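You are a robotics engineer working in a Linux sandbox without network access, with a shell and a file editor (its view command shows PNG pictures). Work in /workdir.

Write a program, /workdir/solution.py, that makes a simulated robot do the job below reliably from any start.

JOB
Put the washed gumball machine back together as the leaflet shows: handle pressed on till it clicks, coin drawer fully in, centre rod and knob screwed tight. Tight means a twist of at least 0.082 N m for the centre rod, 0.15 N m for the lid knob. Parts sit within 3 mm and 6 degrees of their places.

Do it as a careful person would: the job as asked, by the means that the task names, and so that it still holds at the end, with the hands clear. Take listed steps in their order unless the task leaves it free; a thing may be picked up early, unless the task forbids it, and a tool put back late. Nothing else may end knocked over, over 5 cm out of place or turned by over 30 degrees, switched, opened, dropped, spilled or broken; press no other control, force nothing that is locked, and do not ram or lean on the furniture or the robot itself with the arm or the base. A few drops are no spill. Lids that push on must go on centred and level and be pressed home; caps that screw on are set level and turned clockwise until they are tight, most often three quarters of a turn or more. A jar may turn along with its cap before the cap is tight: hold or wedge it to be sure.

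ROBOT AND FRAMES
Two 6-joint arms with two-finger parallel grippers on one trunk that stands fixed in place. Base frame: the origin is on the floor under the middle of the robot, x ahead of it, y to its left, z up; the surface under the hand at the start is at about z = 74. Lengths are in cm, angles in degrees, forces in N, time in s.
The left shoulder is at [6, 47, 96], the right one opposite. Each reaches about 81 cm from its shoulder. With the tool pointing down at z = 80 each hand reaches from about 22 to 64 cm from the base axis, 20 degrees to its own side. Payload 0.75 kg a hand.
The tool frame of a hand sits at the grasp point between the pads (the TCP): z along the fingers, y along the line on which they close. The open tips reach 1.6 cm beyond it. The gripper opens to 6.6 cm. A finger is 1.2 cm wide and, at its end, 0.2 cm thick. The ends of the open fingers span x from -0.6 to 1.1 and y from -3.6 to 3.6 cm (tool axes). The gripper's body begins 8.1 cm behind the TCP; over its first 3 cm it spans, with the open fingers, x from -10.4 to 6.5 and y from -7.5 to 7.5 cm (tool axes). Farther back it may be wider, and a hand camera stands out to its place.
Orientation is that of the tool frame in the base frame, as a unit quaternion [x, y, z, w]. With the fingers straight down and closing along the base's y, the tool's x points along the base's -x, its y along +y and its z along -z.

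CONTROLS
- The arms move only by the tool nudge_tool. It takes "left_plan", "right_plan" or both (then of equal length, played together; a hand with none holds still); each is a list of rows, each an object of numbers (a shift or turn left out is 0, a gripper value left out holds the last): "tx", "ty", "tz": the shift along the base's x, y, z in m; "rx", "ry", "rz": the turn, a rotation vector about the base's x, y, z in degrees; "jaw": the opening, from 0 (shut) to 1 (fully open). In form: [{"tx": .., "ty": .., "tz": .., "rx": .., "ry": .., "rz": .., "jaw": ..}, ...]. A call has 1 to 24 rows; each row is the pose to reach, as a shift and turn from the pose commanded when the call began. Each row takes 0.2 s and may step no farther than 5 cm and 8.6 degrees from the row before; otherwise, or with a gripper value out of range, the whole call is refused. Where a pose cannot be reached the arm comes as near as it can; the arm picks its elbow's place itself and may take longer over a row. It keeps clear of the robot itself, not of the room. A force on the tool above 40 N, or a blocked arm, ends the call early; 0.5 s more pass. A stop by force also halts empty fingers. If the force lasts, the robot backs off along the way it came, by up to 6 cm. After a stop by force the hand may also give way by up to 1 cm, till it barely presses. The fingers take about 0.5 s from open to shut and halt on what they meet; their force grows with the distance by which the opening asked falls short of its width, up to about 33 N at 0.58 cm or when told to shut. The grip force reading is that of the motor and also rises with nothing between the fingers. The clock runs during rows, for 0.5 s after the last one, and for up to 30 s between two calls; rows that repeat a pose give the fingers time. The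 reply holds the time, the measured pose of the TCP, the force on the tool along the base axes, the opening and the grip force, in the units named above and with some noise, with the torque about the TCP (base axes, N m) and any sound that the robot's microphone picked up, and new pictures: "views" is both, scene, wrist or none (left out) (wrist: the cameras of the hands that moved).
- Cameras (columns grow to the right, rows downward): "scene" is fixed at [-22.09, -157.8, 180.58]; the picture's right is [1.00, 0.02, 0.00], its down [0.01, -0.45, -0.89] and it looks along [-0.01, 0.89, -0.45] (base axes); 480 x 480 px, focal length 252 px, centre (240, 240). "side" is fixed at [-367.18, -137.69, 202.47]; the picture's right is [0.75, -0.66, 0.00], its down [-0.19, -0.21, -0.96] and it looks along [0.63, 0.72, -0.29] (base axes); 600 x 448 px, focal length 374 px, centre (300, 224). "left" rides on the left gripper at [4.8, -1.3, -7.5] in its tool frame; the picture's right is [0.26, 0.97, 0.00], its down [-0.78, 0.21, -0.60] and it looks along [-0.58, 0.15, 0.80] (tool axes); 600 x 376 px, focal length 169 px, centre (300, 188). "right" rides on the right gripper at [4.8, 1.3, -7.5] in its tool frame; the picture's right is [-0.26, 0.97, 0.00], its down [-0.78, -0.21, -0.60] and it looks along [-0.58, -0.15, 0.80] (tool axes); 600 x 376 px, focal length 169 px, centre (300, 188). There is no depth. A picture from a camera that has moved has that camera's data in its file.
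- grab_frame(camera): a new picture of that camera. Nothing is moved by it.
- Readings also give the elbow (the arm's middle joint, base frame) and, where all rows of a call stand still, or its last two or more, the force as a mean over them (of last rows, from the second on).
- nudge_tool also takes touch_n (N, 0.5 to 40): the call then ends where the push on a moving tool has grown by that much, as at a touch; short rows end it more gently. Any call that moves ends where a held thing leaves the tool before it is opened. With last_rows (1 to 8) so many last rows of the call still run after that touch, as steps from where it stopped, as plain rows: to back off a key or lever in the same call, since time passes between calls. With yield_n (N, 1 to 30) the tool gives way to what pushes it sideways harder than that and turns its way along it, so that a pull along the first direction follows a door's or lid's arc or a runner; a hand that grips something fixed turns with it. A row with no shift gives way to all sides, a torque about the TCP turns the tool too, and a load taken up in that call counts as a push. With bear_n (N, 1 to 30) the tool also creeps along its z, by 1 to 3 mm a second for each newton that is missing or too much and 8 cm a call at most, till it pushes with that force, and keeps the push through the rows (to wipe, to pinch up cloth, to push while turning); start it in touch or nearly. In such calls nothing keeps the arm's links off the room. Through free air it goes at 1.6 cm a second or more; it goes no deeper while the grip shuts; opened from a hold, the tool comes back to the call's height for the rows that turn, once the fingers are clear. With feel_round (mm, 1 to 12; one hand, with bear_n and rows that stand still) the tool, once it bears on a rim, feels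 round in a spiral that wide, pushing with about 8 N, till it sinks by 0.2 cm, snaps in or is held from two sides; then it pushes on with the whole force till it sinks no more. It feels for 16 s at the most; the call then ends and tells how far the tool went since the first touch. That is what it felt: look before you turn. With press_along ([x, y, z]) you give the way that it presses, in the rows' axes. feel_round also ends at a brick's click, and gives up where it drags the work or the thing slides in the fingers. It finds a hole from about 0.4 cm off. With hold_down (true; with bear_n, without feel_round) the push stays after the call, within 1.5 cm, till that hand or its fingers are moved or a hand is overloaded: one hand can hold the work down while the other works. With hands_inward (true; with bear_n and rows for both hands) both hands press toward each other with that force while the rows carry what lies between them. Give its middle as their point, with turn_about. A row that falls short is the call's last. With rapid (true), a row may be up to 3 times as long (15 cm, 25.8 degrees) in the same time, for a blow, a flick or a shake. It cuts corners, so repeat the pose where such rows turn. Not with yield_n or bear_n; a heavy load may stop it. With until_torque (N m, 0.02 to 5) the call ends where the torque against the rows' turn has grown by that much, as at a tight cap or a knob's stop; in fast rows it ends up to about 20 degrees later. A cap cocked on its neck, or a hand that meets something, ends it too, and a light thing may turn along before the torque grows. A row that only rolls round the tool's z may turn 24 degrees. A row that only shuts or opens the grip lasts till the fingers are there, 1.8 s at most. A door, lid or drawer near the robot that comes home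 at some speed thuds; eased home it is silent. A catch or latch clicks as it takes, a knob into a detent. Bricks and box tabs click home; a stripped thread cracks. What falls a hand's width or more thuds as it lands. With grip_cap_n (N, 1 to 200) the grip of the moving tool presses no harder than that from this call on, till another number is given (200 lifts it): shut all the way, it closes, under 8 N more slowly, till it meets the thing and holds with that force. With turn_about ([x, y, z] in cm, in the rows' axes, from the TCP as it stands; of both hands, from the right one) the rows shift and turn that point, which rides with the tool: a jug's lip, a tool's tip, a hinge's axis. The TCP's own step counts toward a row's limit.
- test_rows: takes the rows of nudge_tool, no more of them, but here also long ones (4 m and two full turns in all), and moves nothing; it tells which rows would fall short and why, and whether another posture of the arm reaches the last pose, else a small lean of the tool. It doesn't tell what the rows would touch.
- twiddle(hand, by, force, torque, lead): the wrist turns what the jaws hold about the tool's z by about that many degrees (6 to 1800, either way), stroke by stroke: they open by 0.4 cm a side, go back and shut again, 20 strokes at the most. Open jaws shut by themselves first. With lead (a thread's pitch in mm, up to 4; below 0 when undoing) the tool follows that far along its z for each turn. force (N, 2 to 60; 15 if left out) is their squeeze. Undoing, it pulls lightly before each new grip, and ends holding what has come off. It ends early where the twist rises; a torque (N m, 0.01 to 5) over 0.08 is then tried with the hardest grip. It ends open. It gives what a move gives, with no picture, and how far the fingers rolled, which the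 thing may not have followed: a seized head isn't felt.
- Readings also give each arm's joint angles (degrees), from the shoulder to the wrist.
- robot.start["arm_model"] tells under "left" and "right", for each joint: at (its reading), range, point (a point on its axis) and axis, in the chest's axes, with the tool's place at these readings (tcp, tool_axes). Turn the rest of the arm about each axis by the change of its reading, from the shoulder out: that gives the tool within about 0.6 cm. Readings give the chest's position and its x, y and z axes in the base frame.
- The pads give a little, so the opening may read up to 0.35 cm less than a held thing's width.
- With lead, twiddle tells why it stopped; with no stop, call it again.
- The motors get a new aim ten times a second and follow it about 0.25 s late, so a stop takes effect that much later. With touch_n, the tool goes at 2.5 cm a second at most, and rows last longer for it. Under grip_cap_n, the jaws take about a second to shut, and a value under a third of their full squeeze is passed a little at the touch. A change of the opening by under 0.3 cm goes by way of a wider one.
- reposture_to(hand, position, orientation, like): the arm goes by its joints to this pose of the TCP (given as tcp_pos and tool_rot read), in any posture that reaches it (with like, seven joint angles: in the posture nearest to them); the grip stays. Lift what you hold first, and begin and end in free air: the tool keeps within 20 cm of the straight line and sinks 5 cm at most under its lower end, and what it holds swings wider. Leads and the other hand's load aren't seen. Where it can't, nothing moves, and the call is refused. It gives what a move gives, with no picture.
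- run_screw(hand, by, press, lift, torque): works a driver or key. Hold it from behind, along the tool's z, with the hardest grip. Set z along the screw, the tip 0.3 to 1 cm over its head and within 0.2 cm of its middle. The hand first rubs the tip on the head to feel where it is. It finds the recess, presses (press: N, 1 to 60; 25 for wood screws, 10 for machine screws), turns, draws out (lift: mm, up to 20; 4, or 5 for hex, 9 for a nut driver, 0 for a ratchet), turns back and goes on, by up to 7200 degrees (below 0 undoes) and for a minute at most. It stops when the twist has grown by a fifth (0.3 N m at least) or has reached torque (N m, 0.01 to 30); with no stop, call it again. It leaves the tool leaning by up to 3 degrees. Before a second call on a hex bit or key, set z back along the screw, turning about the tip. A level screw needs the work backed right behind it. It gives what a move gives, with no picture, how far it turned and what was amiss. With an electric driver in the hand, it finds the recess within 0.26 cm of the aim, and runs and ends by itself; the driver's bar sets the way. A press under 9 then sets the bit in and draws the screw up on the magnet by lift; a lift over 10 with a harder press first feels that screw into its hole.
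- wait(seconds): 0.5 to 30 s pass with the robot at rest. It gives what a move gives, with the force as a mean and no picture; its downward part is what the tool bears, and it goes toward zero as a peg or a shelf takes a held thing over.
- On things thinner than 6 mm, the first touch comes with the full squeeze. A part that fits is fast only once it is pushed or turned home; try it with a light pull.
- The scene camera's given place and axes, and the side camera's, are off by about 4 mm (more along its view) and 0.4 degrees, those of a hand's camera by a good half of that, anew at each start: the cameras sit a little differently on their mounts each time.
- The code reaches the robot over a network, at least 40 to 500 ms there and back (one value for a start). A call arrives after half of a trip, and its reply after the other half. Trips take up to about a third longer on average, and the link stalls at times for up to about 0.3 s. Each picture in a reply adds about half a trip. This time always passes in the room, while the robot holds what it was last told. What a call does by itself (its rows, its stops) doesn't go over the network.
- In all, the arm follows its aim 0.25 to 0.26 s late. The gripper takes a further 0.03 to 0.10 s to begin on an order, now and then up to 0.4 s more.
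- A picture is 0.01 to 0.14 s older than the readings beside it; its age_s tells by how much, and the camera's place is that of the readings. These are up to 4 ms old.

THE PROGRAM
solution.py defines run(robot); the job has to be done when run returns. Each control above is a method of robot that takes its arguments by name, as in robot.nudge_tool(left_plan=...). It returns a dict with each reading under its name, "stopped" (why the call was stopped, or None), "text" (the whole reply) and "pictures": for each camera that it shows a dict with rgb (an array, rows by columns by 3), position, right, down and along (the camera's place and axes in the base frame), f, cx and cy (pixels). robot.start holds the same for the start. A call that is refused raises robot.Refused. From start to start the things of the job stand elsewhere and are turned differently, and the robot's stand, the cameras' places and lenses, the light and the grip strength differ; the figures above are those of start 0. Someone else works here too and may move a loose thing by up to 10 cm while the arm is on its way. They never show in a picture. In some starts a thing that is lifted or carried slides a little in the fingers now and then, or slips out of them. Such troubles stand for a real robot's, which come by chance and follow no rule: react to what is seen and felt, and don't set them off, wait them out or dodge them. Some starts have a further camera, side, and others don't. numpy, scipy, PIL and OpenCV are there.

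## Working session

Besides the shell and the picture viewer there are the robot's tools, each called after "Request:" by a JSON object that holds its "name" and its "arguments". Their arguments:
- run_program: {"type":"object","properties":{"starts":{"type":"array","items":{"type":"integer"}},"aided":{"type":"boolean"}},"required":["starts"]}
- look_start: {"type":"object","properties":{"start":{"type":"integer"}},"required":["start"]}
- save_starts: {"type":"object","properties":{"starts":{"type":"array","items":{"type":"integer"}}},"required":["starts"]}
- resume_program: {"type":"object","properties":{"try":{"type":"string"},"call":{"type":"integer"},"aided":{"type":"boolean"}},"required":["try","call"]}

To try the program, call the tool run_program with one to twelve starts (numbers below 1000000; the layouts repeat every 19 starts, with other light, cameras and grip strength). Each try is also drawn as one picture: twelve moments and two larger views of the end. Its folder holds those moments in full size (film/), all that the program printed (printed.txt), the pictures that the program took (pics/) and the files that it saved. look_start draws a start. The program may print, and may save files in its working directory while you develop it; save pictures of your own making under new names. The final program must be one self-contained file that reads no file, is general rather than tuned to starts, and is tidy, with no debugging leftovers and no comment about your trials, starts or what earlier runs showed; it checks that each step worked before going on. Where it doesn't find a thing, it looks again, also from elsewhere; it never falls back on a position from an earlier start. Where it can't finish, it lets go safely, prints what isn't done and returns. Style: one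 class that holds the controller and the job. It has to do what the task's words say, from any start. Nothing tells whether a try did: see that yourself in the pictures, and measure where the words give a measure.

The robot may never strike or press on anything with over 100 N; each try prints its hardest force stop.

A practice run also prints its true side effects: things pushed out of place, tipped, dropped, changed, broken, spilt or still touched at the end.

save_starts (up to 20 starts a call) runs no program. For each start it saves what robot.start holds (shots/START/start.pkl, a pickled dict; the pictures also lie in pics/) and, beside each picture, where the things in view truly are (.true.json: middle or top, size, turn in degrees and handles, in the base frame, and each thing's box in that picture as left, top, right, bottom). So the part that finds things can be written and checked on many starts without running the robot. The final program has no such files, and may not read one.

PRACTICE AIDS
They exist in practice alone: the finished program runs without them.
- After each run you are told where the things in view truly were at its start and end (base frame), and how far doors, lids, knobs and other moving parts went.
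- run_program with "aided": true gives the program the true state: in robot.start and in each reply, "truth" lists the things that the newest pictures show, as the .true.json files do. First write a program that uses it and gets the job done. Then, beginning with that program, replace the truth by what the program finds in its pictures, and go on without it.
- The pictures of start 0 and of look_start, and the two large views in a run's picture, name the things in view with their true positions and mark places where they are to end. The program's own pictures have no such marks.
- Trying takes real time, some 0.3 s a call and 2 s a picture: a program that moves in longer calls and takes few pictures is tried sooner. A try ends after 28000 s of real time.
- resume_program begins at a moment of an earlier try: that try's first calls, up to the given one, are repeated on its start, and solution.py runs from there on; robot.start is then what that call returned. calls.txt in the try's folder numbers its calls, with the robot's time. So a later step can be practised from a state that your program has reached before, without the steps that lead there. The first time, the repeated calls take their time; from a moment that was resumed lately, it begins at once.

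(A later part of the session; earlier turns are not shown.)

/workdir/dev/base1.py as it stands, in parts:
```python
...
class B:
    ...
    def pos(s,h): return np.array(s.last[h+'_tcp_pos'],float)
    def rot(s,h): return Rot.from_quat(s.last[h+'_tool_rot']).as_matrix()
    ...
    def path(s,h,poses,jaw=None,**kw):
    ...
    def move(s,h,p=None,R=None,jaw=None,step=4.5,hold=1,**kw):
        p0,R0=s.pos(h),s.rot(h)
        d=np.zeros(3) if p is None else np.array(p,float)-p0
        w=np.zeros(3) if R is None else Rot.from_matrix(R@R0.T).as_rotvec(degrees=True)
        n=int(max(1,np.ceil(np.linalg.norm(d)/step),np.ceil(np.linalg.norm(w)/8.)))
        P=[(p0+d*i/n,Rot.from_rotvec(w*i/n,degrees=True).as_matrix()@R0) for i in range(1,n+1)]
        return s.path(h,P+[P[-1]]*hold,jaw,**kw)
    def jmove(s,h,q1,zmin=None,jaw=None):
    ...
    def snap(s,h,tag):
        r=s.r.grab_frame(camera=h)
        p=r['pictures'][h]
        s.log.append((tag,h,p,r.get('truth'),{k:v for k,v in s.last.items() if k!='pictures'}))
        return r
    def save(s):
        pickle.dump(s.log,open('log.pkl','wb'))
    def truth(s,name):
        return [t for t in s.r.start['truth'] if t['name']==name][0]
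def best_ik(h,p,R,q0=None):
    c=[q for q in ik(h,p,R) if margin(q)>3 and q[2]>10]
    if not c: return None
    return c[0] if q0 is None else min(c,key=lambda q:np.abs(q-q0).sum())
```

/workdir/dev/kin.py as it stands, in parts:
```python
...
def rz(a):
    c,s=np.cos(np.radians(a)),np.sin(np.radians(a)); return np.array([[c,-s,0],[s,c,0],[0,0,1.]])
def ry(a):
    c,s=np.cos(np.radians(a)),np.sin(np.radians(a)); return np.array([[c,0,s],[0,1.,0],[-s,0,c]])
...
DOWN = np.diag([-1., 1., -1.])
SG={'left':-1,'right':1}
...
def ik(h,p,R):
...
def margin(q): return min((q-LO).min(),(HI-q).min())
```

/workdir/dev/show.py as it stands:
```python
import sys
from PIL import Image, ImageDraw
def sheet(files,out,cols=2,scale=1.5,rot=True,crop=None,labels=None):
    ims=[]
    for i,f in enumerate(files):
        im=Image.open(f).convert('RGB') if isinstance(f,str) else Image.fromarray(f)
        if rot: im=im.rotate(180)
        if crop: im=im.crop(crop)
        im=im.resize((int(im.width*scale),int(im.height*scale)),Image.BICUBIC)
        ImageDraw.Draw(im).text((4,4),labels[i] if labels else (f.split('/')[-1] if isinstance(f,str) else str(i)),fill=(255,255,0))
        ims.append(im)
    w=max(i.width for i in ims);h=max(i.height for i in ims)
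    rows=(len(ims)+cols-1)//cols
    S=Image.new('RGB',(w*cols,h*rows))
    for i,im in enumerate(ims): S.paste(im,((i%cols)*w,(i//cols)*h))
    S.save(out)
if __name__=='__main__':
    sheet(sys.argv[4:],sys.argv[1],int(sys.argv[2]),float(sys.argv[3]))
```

View /tmp/a.png

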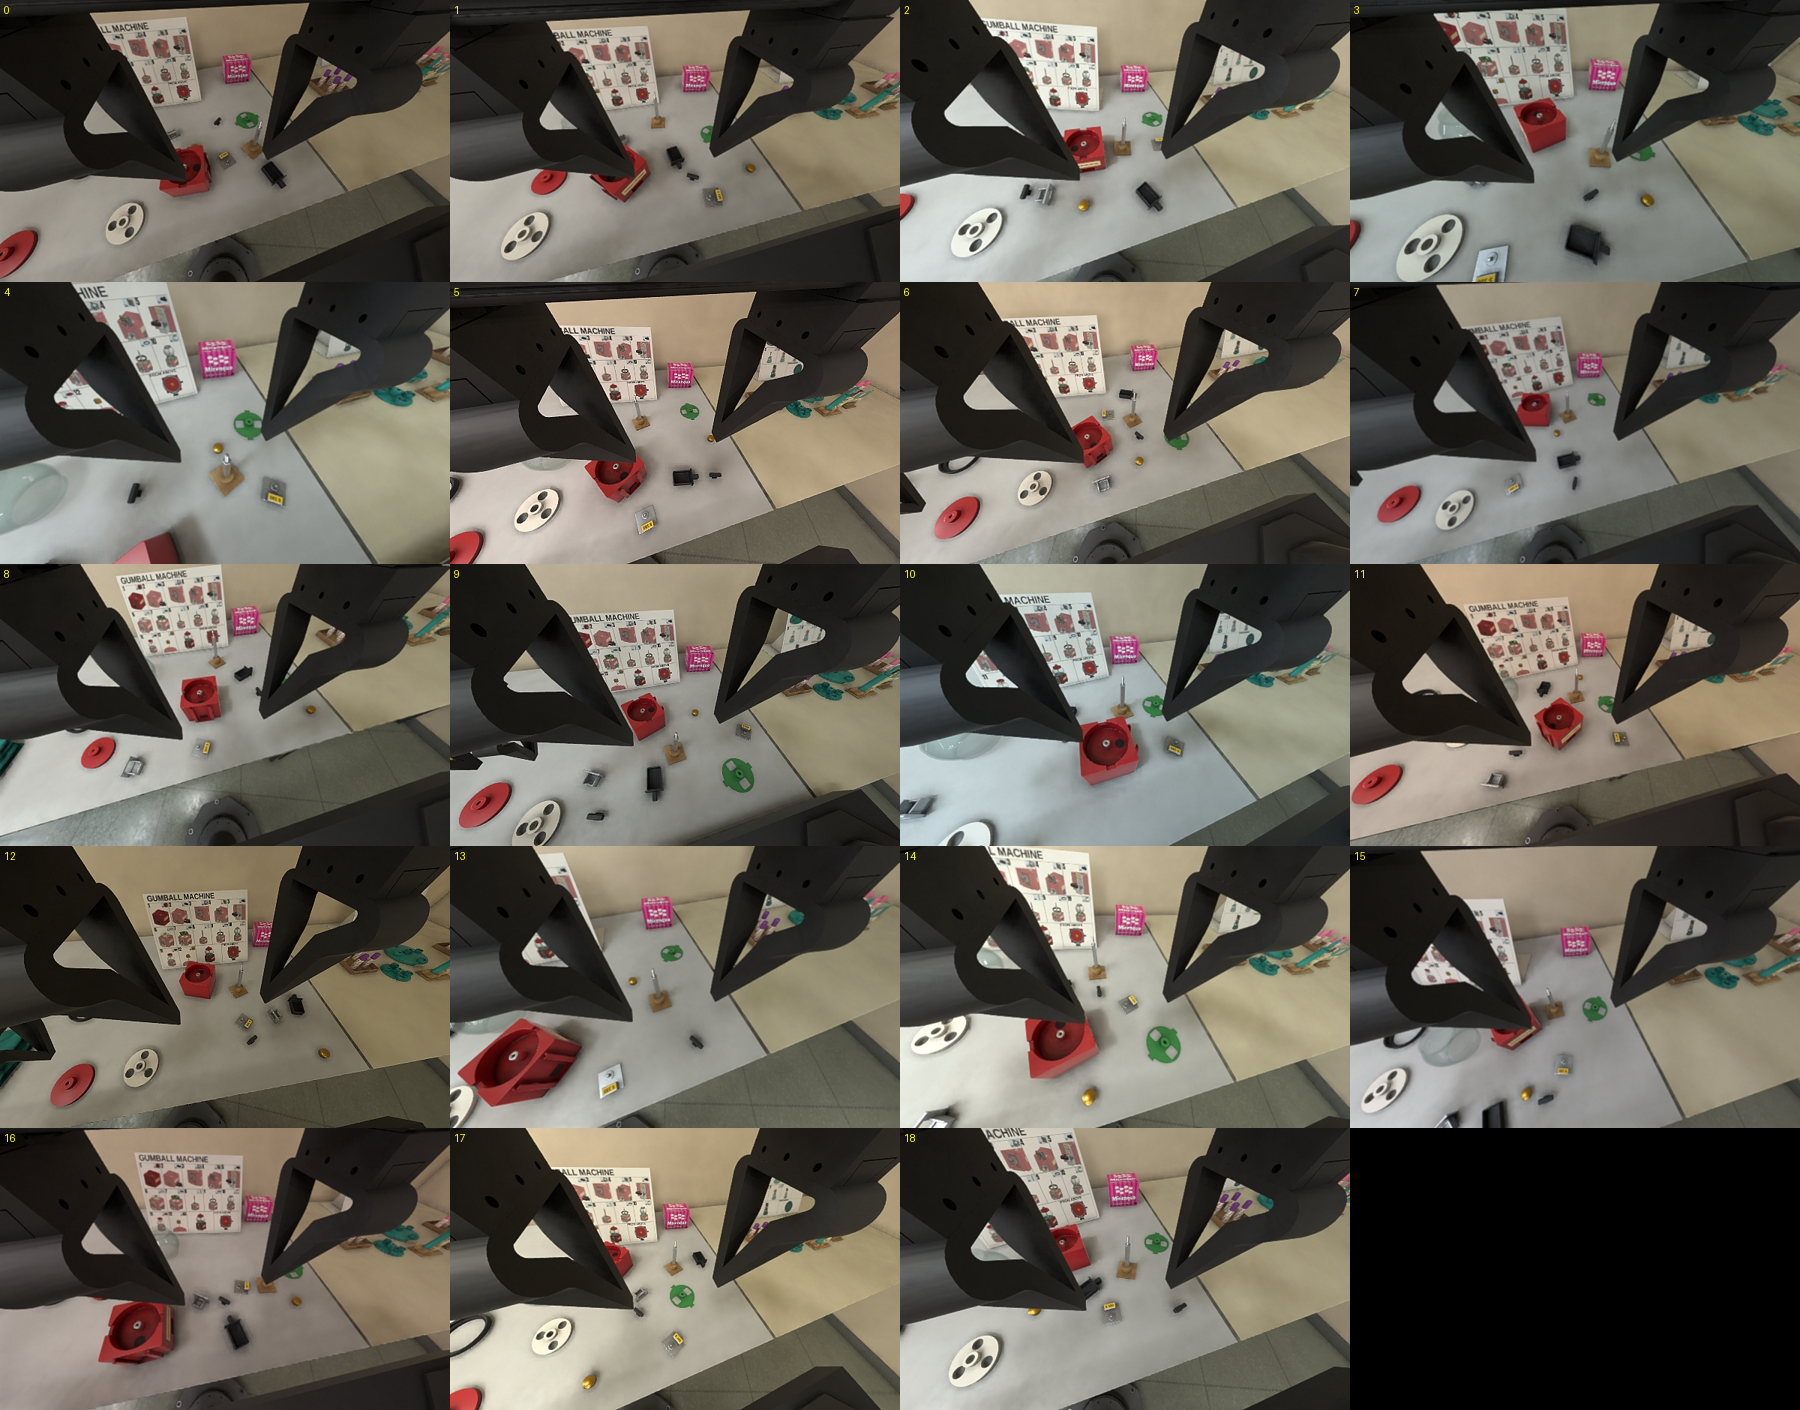

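```bash
cd /workdir; cat >> dev/base1.py <<'EOF'
def grip_pts():
    P=[]
    for z,xs,ys in ((1.6,(-.6,1.1),(3.6,)),(-1,(-1.2,1.7),(3.3,4.8)),(-4,(-2,2.5),(3.3,5.5,7)),(-6,(-2.5,3),(3.3,5.5,7.5))):
        for x in xs:
            for y in ys: P+=[(x,y,z),(x,-y,z)]
    for z in (-8.1,-11):
        for x in np.linspace(-10.4,6.5,8):
            for y in np.linspace(-7.5,7.5,7): P.append((x,y,z))
    return np.array(P)
GP=grip_pts()
def clear(p,R,things,m=1.3):
    X=p+GP@R.T
    if X[:,2].min()<74+m: return False
    for t in things:
        if t['name']=='leaflet': continue
        l=(X-t['centre'])@rz(t['yaw'])
        if (np.abs(l)<np.array(t['size'])/2+m).all(1).any(): return False
    return True
def view_pose(h,T,az,el,dist,things,q0,offs=(0,10,-10,20,28,-18)):
    d=rz(az)@np.array([np.cos(np.radians(el)),0,-np.sin(np.radians(el))])
    best=None
    for extra in (0,1.5,3,5,8):
      cam=T-d*(dist+extra)
      for off in offs+(45,55,65):
        for roll in range(-180,180,15):
            R=rz(az)@ry(-(90-el))@DOWN@rz(roll)@ry(off)
            p=cam-R@np.array([4.8,1.3*SG[h],-7.5])
            if R[2,2]>-0.3 or not clear(p,R,things): continue
            for q in ik(h,p,R):
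                if margin(q)<6 or q[2]<15 or q[4]<12 or abs(q[3])>110: continue
                c=abs(off-10)*1.5+np.abs(q-q0).sum()*.05+abs(q[3])*.1+(60 if off>30 else 0)
                if best is None or c<best[0]: best=(c,p,R,q)
      if best: return best[1:]
def survey(b,h,name,views,things):
    t=[x for x in things if x['name']==name][0]
    for az,el,dist,*o in views:
        T=np.array(t['centre'])+(rz(t['yaw'])@np.array(o[0]) if o else 0)
        v=view_pose(h,T,az+t['yaw'],el,dist,things,b.q(h))
        if v is None: print('no view',name,az,el); continue
        p,R,q=v
        def high(p,R):
            for z in (96,93,90,87):
                pp=np.array([p[0],p[1],max(z,p[2])]); qq=best_ik(h,pp,R,q)
                if qq is not None: return pp,qq
            return p,q
        b.move(h,high(b.pos(h),b.rot(h))[0],hold=0)
        b.jmove(h,high(p,R)[1])
        b.move(h,p,R,step=3,hold=2)
        b.snap(h,'%s %d %d'%(name,az,el))
    b.move(h,high(b.pos(h),b.rot(h))[0],hold=0)
EOF
cat dev/kin.py dev/base1.py > solution.py; cat >> solution.py <<'EOF'

def run(robot):
    b=B(robot)
    things=robot.start['truth']
    names=[t['name'] for t in things]
    body=b.truth('gumball machine body')
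    small=[(0,89,9),(0,50,9),(90,50,9),(180,50,9),(270,50,9),(45,30,10),(135,30,10),(225,30,10),(315,30,10)]
    rnd=[(0,89,12),(20,50,12),(200,35,12),(110,25,13)]
    if abs(body['centre'][0]-45.8)<.2:
        h='right'; b.move('left',b.pos('left')*[1,1,0]+[0,0,104]); b.move('left',[35,35,104],DOWN)
        survey(b,h,'gumball machine body',[(0,89,15),(90,60,13,(0,-5.5,2)),(90,88,11,(0,-5.5,3)),(90,25,13,(0,-5.5,0)),(50,40,17),(130,40,17),(180,25,12,(5.5,0,-2)),(180,45,17),(270,45,17),(0,45,17),(220,40,17),(320,40,17),(110,70,9,(2.5,-5.5,3.5)),(70,70,9,(-2.5,-5.5,3.5))],things)
        survey(b,h,'coin drawer',small,things)
        survey(b,h,'turning handle',small,things)
        survey(b,h,'lid knob',rnd,things)
    elif abs(body['centre'][0]-39.9)<.2:
        h='left'; b.move('right',b.pos('right')*[1,1,0]+[0,0,104]); b.move('right',[35,-35,104],DOWN)
        survey(b,h,'gumball chute',small,things)
        for n in ('dispensing wheel','globe lid','globe ring'): survey(b,h,n,rnd,things)
        survey(b,h,'gumball globe',[(0,89,18),(20,50,18),(200,35,18),(110,20,18)],things)
    else:
        h='right'; b.move('left',b.pos('left')*[1,1,0]+[0,0,104]); b.move('left',[35,35,104],DOWN)
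        survey(b,h,'coin plate',small,things)
        survey(b,h,'baffle plate',rnd,things)
        survey(b,h,'centre rod',[(0,89,9,(0,0,7)),(0,30,9,(0,0,5)),(90,30,9,(0,0,5)),(200,30,15),(300,30,10,(0,0,-5))],things)
    b.save()
EOF
```

```text
(no output)
```

Request:
{"name": "run_program", "arguments": {"starts": [5,10,9], "aided": true}}

```text
start 5: the program ran to its end; ended at 322 s after 163 calls; force stops 0; side effects: none; picture: runs/005_start5/film.png
truly, at the start (base frame, cm): gumball machine body middle [45.8, -15.0, 78.5], turned -55.0 degrees; coin drawer middle [40.5, -33.9, 75.3], turned -99.0 degrees; gumball chute middle [60.3, 17.6, 75.7], turned 134.0 degrees; coin plate middle [33.2, -20.6, 74.8], turned 99.0 degrees; dispensing wheel middle [42.2, 6.5, 75.0], turned -4.0 degrees; baffle plate middle [69.2, -45.0, 74.7], turned 177.0 degrees; globe ring middle [51.3, 34.2, 74.8], turned 179.0 degrees; gumball globe middle [57.5, 5.9, 79.0], turned 173.0 degrees; globe lid middle [36.5, 20.6, 75.1], turned -120.0 degrees; turning handle middle [39.0, -43.3, 75.2], turned -104.0 degrees; centre rod middle [66.4, -22.1, 81.9], turned -74.0 degrees; lid knob middle [52.5, -48.3, 74.9], turned 160.0 degrees
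truly, at the end (base frame, cm): gumball machine body middle [45.8, -15.0, 78.5], turned -55.0 degrees; coin drawer middle [40.5, -33.9, 75.3], turned -99.0 degrees; gumball chute middle [60.3, 17.6, 75.7], turned 134.0 degrees; coin plate middle [33.2, -20.6, 74.8], turned 99.0 degrees; dispensing wheel middle [42.2, 6.5, 75.0], turned -4.0 degrees; baffle plate middle [69.2, -45.0, 74.7], turned 177.0 degrees; globe ring middle [51.3, 34.2, 74.8], turned 179.0 degrees; gumball globe middle [57.5, 5.9, 79.0], turned 173.0 degrees; globe lid middle [36.5, 20.6, 75.1], turned -120.0 degrees; turning handle middle [39.0, -43.3, 75.2], turned -104.0 degrees; centre rod middle [66.4, -22.1, 81.9], turned -74.0 degrees; lid knob middle [52.5, -48.3, 74.9], turned 160.0 degrees; rod rest middle [66.4, -22.1, 75.5], turned -74.0 degrees; folded teal t-shirt middle [42.1, 54.0, 77.1], turned -89.0 degrees; folded teal t-shirt middle [42.0, 53.2, 75.0], turned -91.0 degrees; gumball refill box middle [92.0, -46.0, 79.0], turned -98.0 degrees

start 10: the program ran to its end; ended at 210 s after 103 calls; force stops 0; side effects: none; picture: runs/005_start10/film.png
truly, at the start (base frame, cm): gumball machine body middle [39.9, -12.9, 78.5], turned -1.0 degrees; coin drawer middle [57.6, -1.3, 75.3], turned 68.0 degrees; gumball chute middle [40.8, 26.2, 75.7], turned 79.0 degrees; coin plate middle [37.2, -30.7, 74.8], turned 47.0 degrees; dispensing wheel middle [30.4, 15.1, 75.0], turned 22.0 degrees; baffle plate middle [52.7, -32.5, 74.7], turned -36.0 degrees; globe ring middle [64.5, 38.9, 74.8], turned 112.0 degrees; gumball globe middle [54.1, 20.5, 79.0], turned -44.0 degrees; globe lid middle [37.2, 40.0, 75.1], turned -18.0 degrees; turning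 handle middle [26.8, 5.2, 75.2], turned -157.0 degrees; centre rod middle [53.1, -20.1, 81.9], turned -81.0 degrees; rod rest middle [53.1, -20.1, 75.5], turned -81.0 degrees
truly, at the end (base frame, cm): gumball machine body middle [39.9, -12.9, 78.5], turned -1.0 degrees; coin drawer middle [57.6, -1.3, 75.3], turned 68.0 degrees; gumball chute middle [40.8, 26.2, 75.7], turned 79.0 degrees; coin plate middle [37.2, -30.7, 74.8], turned 47.0 degrees; dispensing wheel middle [36.2, 10.6, 75.0], turned 22.0 degrees; baffle plate middle [52.7, -32.5, 74.7], turned -36.0 degrees; globe ring middle [64.5, 38.9, 74.8], turned 112.0 degrees; gumball globe middle [54.1, 20.5, 79.0], turned -44.0 degrees; globe lid middle [37.2, 40.0, 75.1], turned -18.0 degrees; centre rod middle [53.1, -20.1, 81.9], turned -81.0 degrees; leaflet middle [80.8, 1.6, 87.3], turned -84.0 degrees; rod rest middle [53.1, -20.1, 75.5], turned -81.0 degrees
no view gumball chute 45 30
no view globe ring 110 25
no view gumball globe 200 35

start 9: the program ran to its end; ended at 137 s after 76 calls; force stops 0; side effects: none; picture: runs/005_start9/film.png
truly, at the start (base frame, cm): gumball machine body middle [51.8, -14.8, 78.5], turned 20.0 degrees; coin drawer middle [30.9, -14.7, 75.3], turned 174.0 degrees; gumball chute middle [36.0, 2.1, 75.7], turned -116.0 degrees; coin plate middle [39.4, -49.0, 74.8], turned -129.0 degrees; dispensing wheel middle [29.0, 13.2, 75.0], turned -31.0 degrees; baffle plate middle [27.5, -39.3, 74.7], turned 106.0 degrees; globe ring middle [57.0, 18.4, 74.8], turned -18.0 degrees; gumball globe middle [58.8, 0.9, 79.0], turned 92.0 degrees; globe lid middle [36.7, 27.5, 75.1], turned -97.0 degrees; turning handle middle [27.3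, -0.1, 75.2], turned 73.0 degrees; centre rod middle [37.9, -22.3, 81.9], turned -85.0 degrees; lid knob middle [51.4, -34.1, 74.9], turned 64.0 degrees; rod rest middle [37.9, -22.3, 75.5], turned -85.0 degrees
truly, at the end (base frame, cm): gumball machine body middle [51.8, -14.8, 78.5], turned 20.0 degrees; coin drawer middle [30.9, -14.7, 75.3], turned 174.0 degrees; gumball chute middle [36.0, 2.1, 75.7], turned -116.0 degrees; coin plate middle [39.4, -49.0, 74.8], turned -129.0 degrees; dispensing wheel middle [29.0, 13.2, 75.0], turned -31.0 degrees; baffle plate middle [27.5, -39.3, 74.7], turned 106.0 degrees; globe ring middle [57.0, 18.4, 74.8], turned -18.0 degrees; gumball globe middle [58.8, 0.9, 79.0], turned 92.0 degrees; globe lid middle [36.7, 27.5, 75.1], turned -97.0 degrees; turning handle middle [27.3, -0.1, 75.2], turned 73.0 degrees; centre rod middle [37.9, -22.3, 81.9], turned -85.0 degrees; rod rest middle [37.9, -22.3, 75.5], turned -85.0 degrees; folded teal t-shirt middle [32.1, 54.0, 77.1], turned -89.0 degrees; folded teal t-shirt middle [32.0, 53.2, 75.0], turned -91.0 degrees; yellow t-shirt middle [56.2, 53.7, 77.3]
no view centre rod 300 30
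```

```bash
cd /workdir; cat > dev/logs.py <<'EOF'
import sys; sys.path.insert(0,'/workdir/dev')
from kin import *
from show import sheet
import pickle,cv2
def load(*runs):
    L=[]
    for r in runs: L+=pickle.load(open(f'/workdir/runs/{r}/log.pkl','rb'))
    return L
def proj(p,X):
    X=np.asarray(X,float)-p['position']; z=X@p['along']
    return np.stack([X@p['right']/z*p['f']+p['cx'],X@p['down']/z*p['f']+p['cy']],-1)
def lookat(p,T,half,n=440,gamma=1.0):
    d=np.asarray(T)-p['position']; D=np.linalg.norm(d); d/=D
    up=np.array([0,0,1.]) if abs(d[2])<.97 else np.array([1.,0,0])
    r=np.cross(d,up); r/=np.linalg.norm(r); dn=np.cross(d,r)
    g=np.linspace(-half,half,n); U,V=np.meshgrid(g,g)
    uv=proj(p,T+U[...,None]*r+V[...,None]*dn)-.5
    im=cv2.remap(p['rgb'],uv[...,0].astype('f4'),uv[...,1].astype('f4'),cv2.INTER_CUBIC)
    return (255*(im/255.)**gamma).astype('u1')
def partsheet(L,name,half,out,cols=4,n=440,gamma=1.):
    ims=[];lab=[]
    for i,(tag,h,p,t,l) in enumerate(L):
        if tag.startswith(name):
            T=np.array([x for x in t if x['name']==name][0]['centre'])
            ims.append(lookat(p,T,half,n,gamma)); lab.append('%d %s'%(i,tag))
    sheet(ims,out,cols,1,False,labels=lab)
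EOF
python3 -c "
import sys; sys.path.insert(0,'dev')
from logs import *
L=load('005_start5','005_start10','005_start9')
partsheet(L,'gumball machine body',10,'/tmp/a.png',4,470,.75)"
```

```text
(no output)
```

View /tmp/a.png

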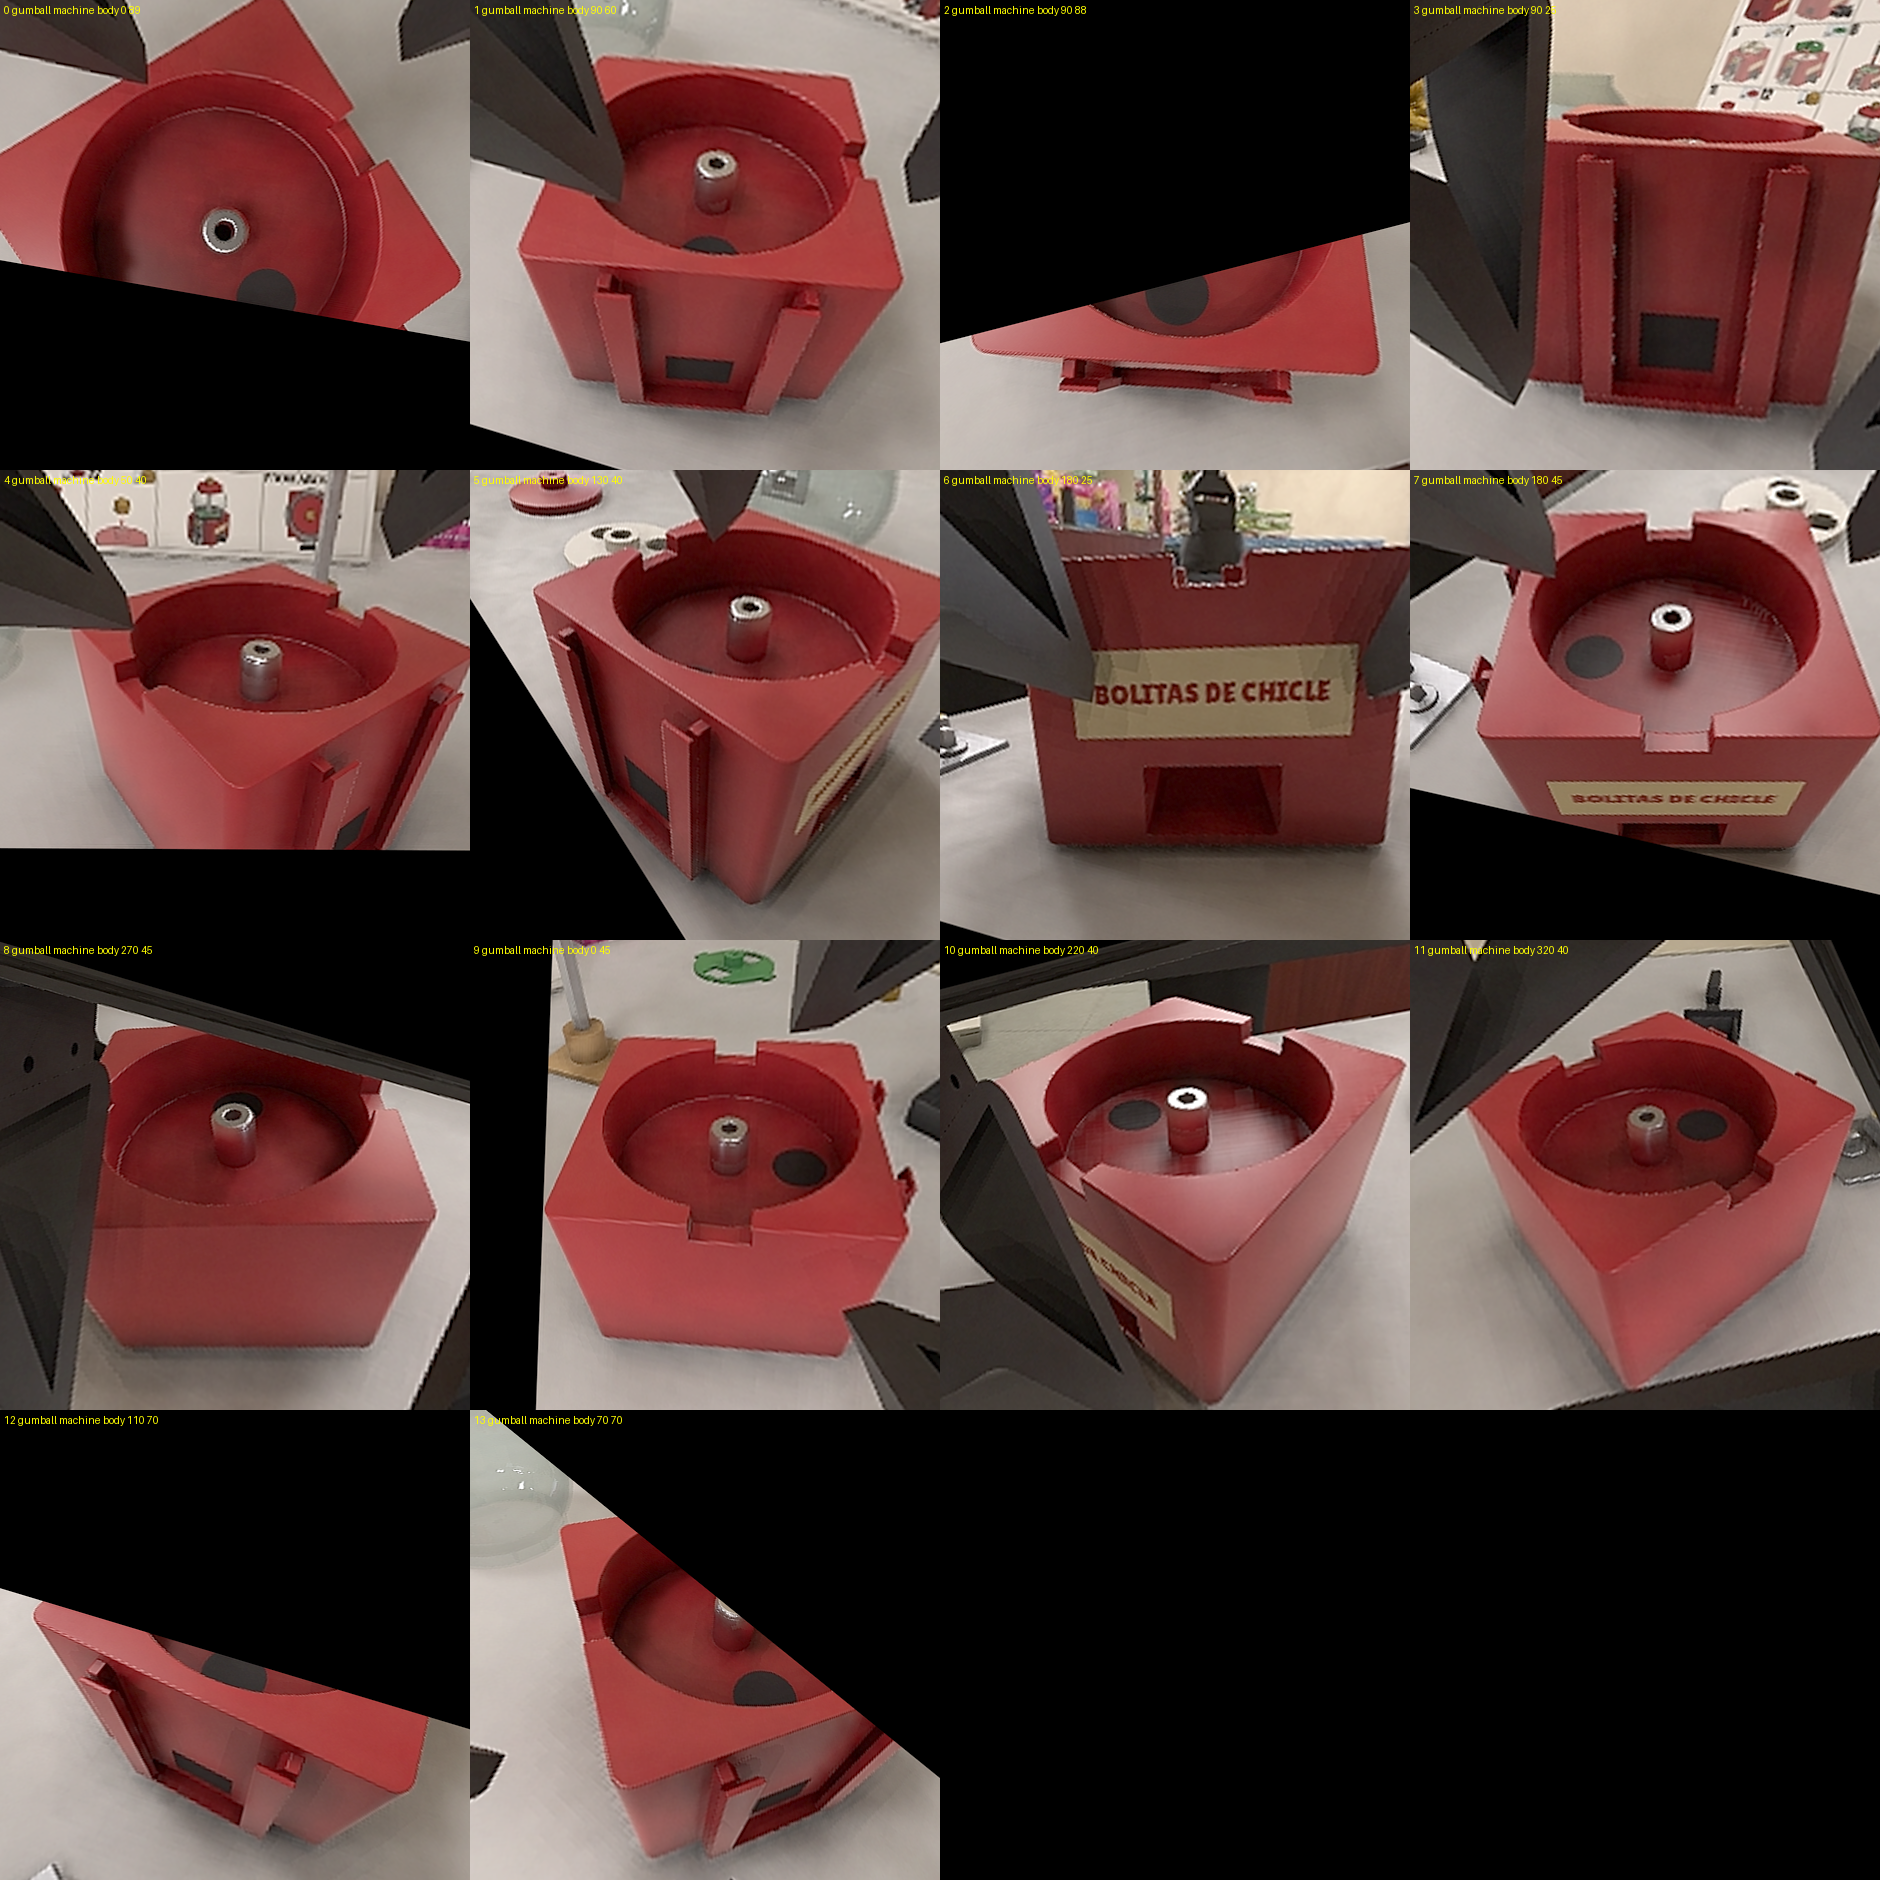

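```bash
cd /workdir; python3 -c "
import sys; sys.path.insert(0,'dev')
from logs import *
L=load('005_start5','005_start10','005_start9')
partsheet(L,'coin drawer',5.5,'/tmp/a.png',5,360,.5)
partsheet(L,'turning handle',3.2,'/tmp/b.png',5,360,.5)
partsheet(L,'gumball chute',4.2,'/tmp/c.png',5,360,.9)
partsheet(L,'coin plate',4.2,'/tmp/d.png',5,360,.9)
import cv2
cv2.imwrite('/tmp/a.png',np.vstack([cv2.imread('/tmp/a.png'),cv2.imread('/tmp/b.png')]))
cv2.imwrite('/tmp/c.png',np.vstack([cv2.imread('/tmp/c.png'),cv2.imread('/tmp/d.png')]))
"
```

```text
(no output)
```

View /tmp/a.png

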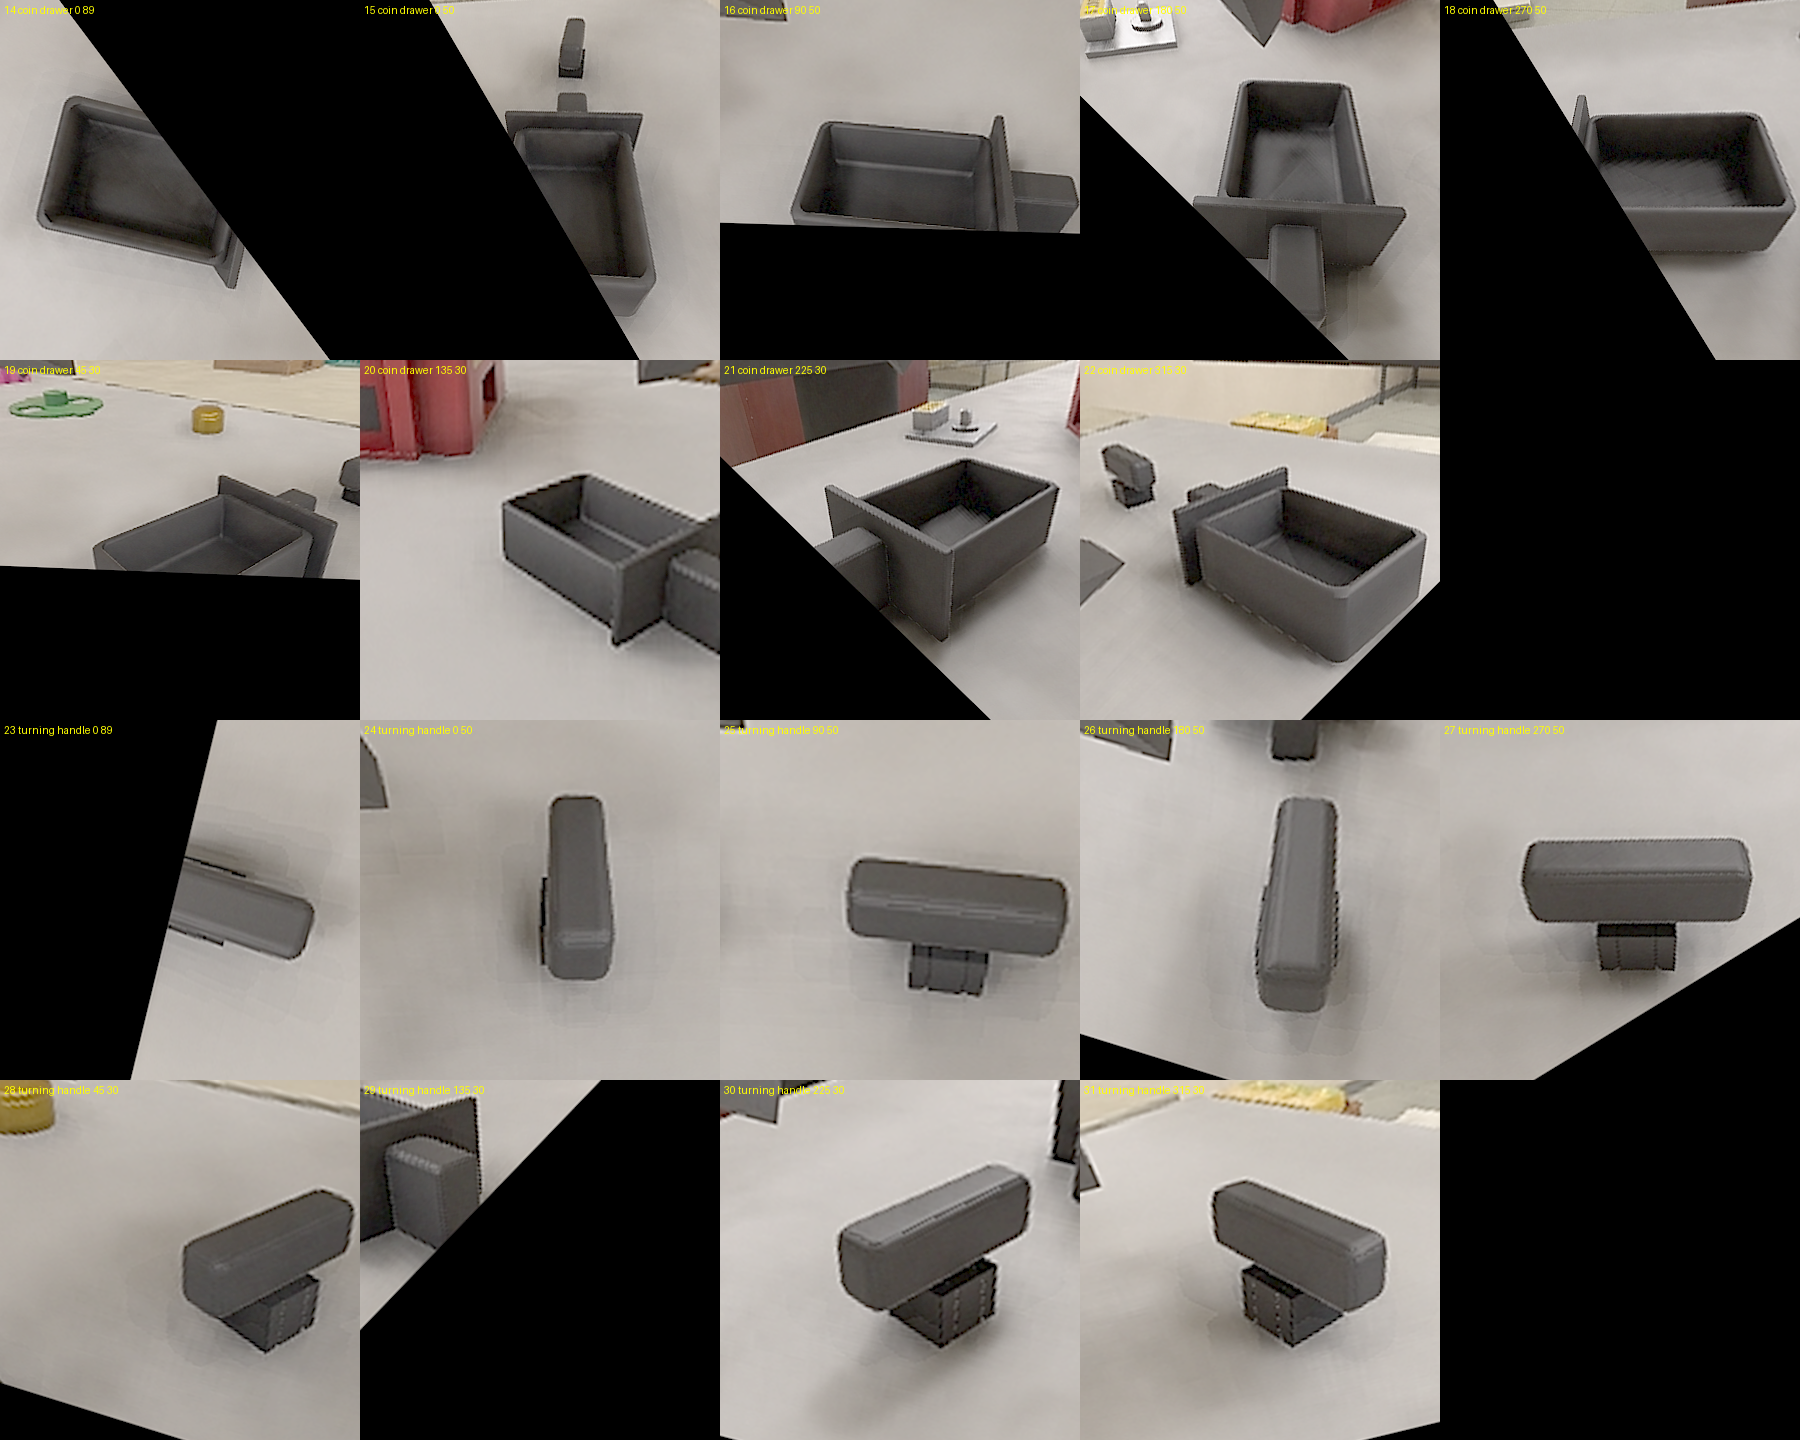

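View /tmp/c.png

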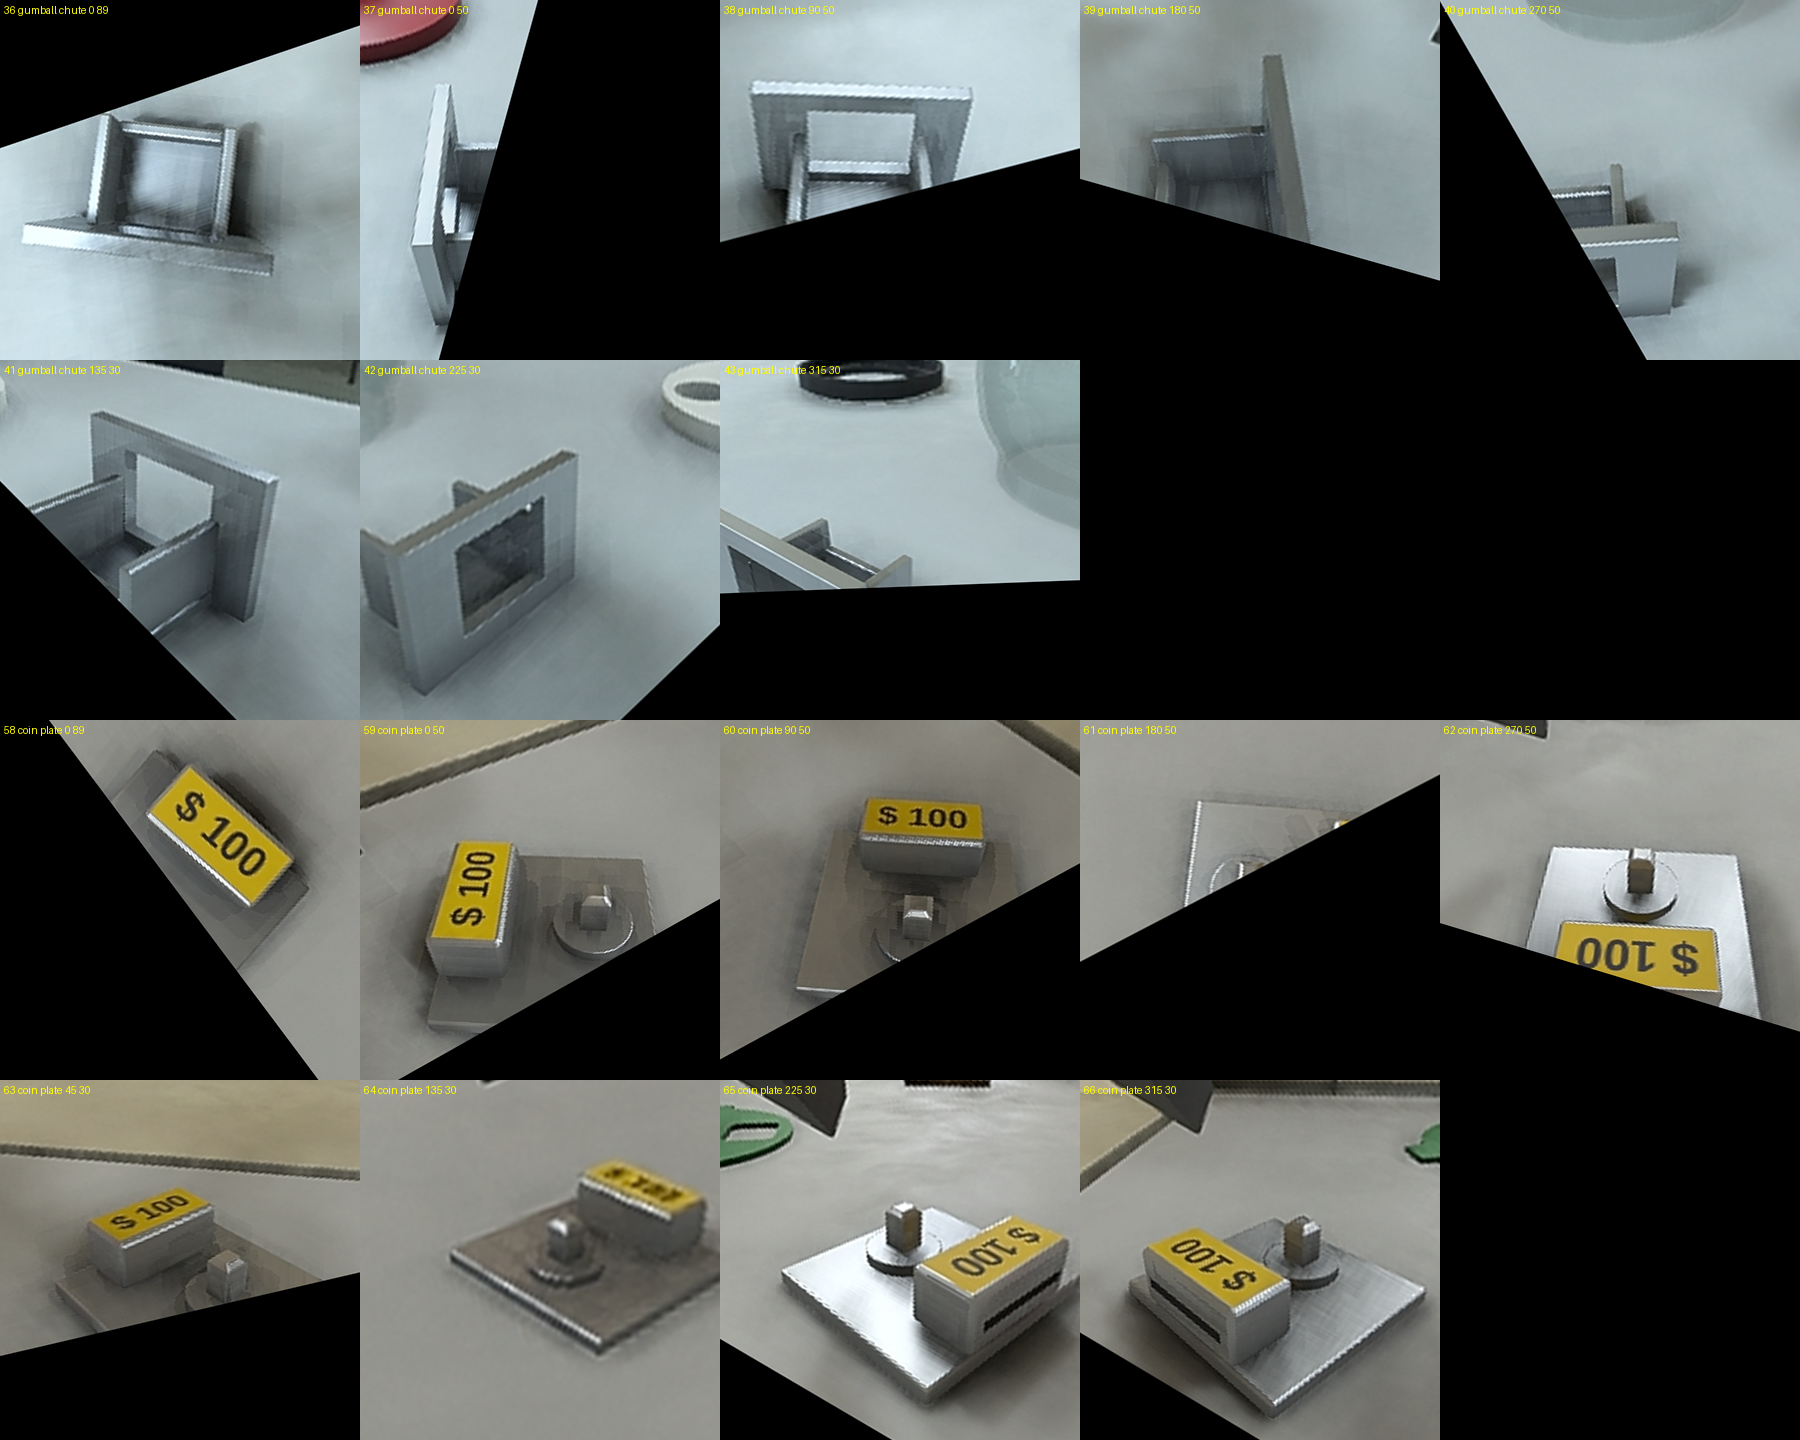

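```bash
cd /workdir; python3 -c "
import sys; sys.path.insert(0,'dev')
from logs import *
L=load('005_start5','005_start10','005_start9')
ims=[];lab=[]
for name,half,g in (('lid knob',2.5,.9),('dispensing wheel',6,1),('globe lid',6,.8),('globe ring',7.5,.5),('gumball globe',9,1.2),('baffle plate',7,.8),('centre rod',4,1)):
  for i,(tag,h,p,t,l) in enumerate(L):
    if tag.startswith(name):
      T=np.array([x for x in t if x['name']==name][0]['centre']); hh=half
      if name=='centre rod':
        if '200' in tag: hh=9
        else: T=T+[0,0,5]
      ims.append(lookat(p,T,hh,300,g)); lab.append('%d %s'%(i,tag))
sheet(ims,'/tmp/a.png',6,1,False,labels=lab)
"
```

```text
(no output)
```

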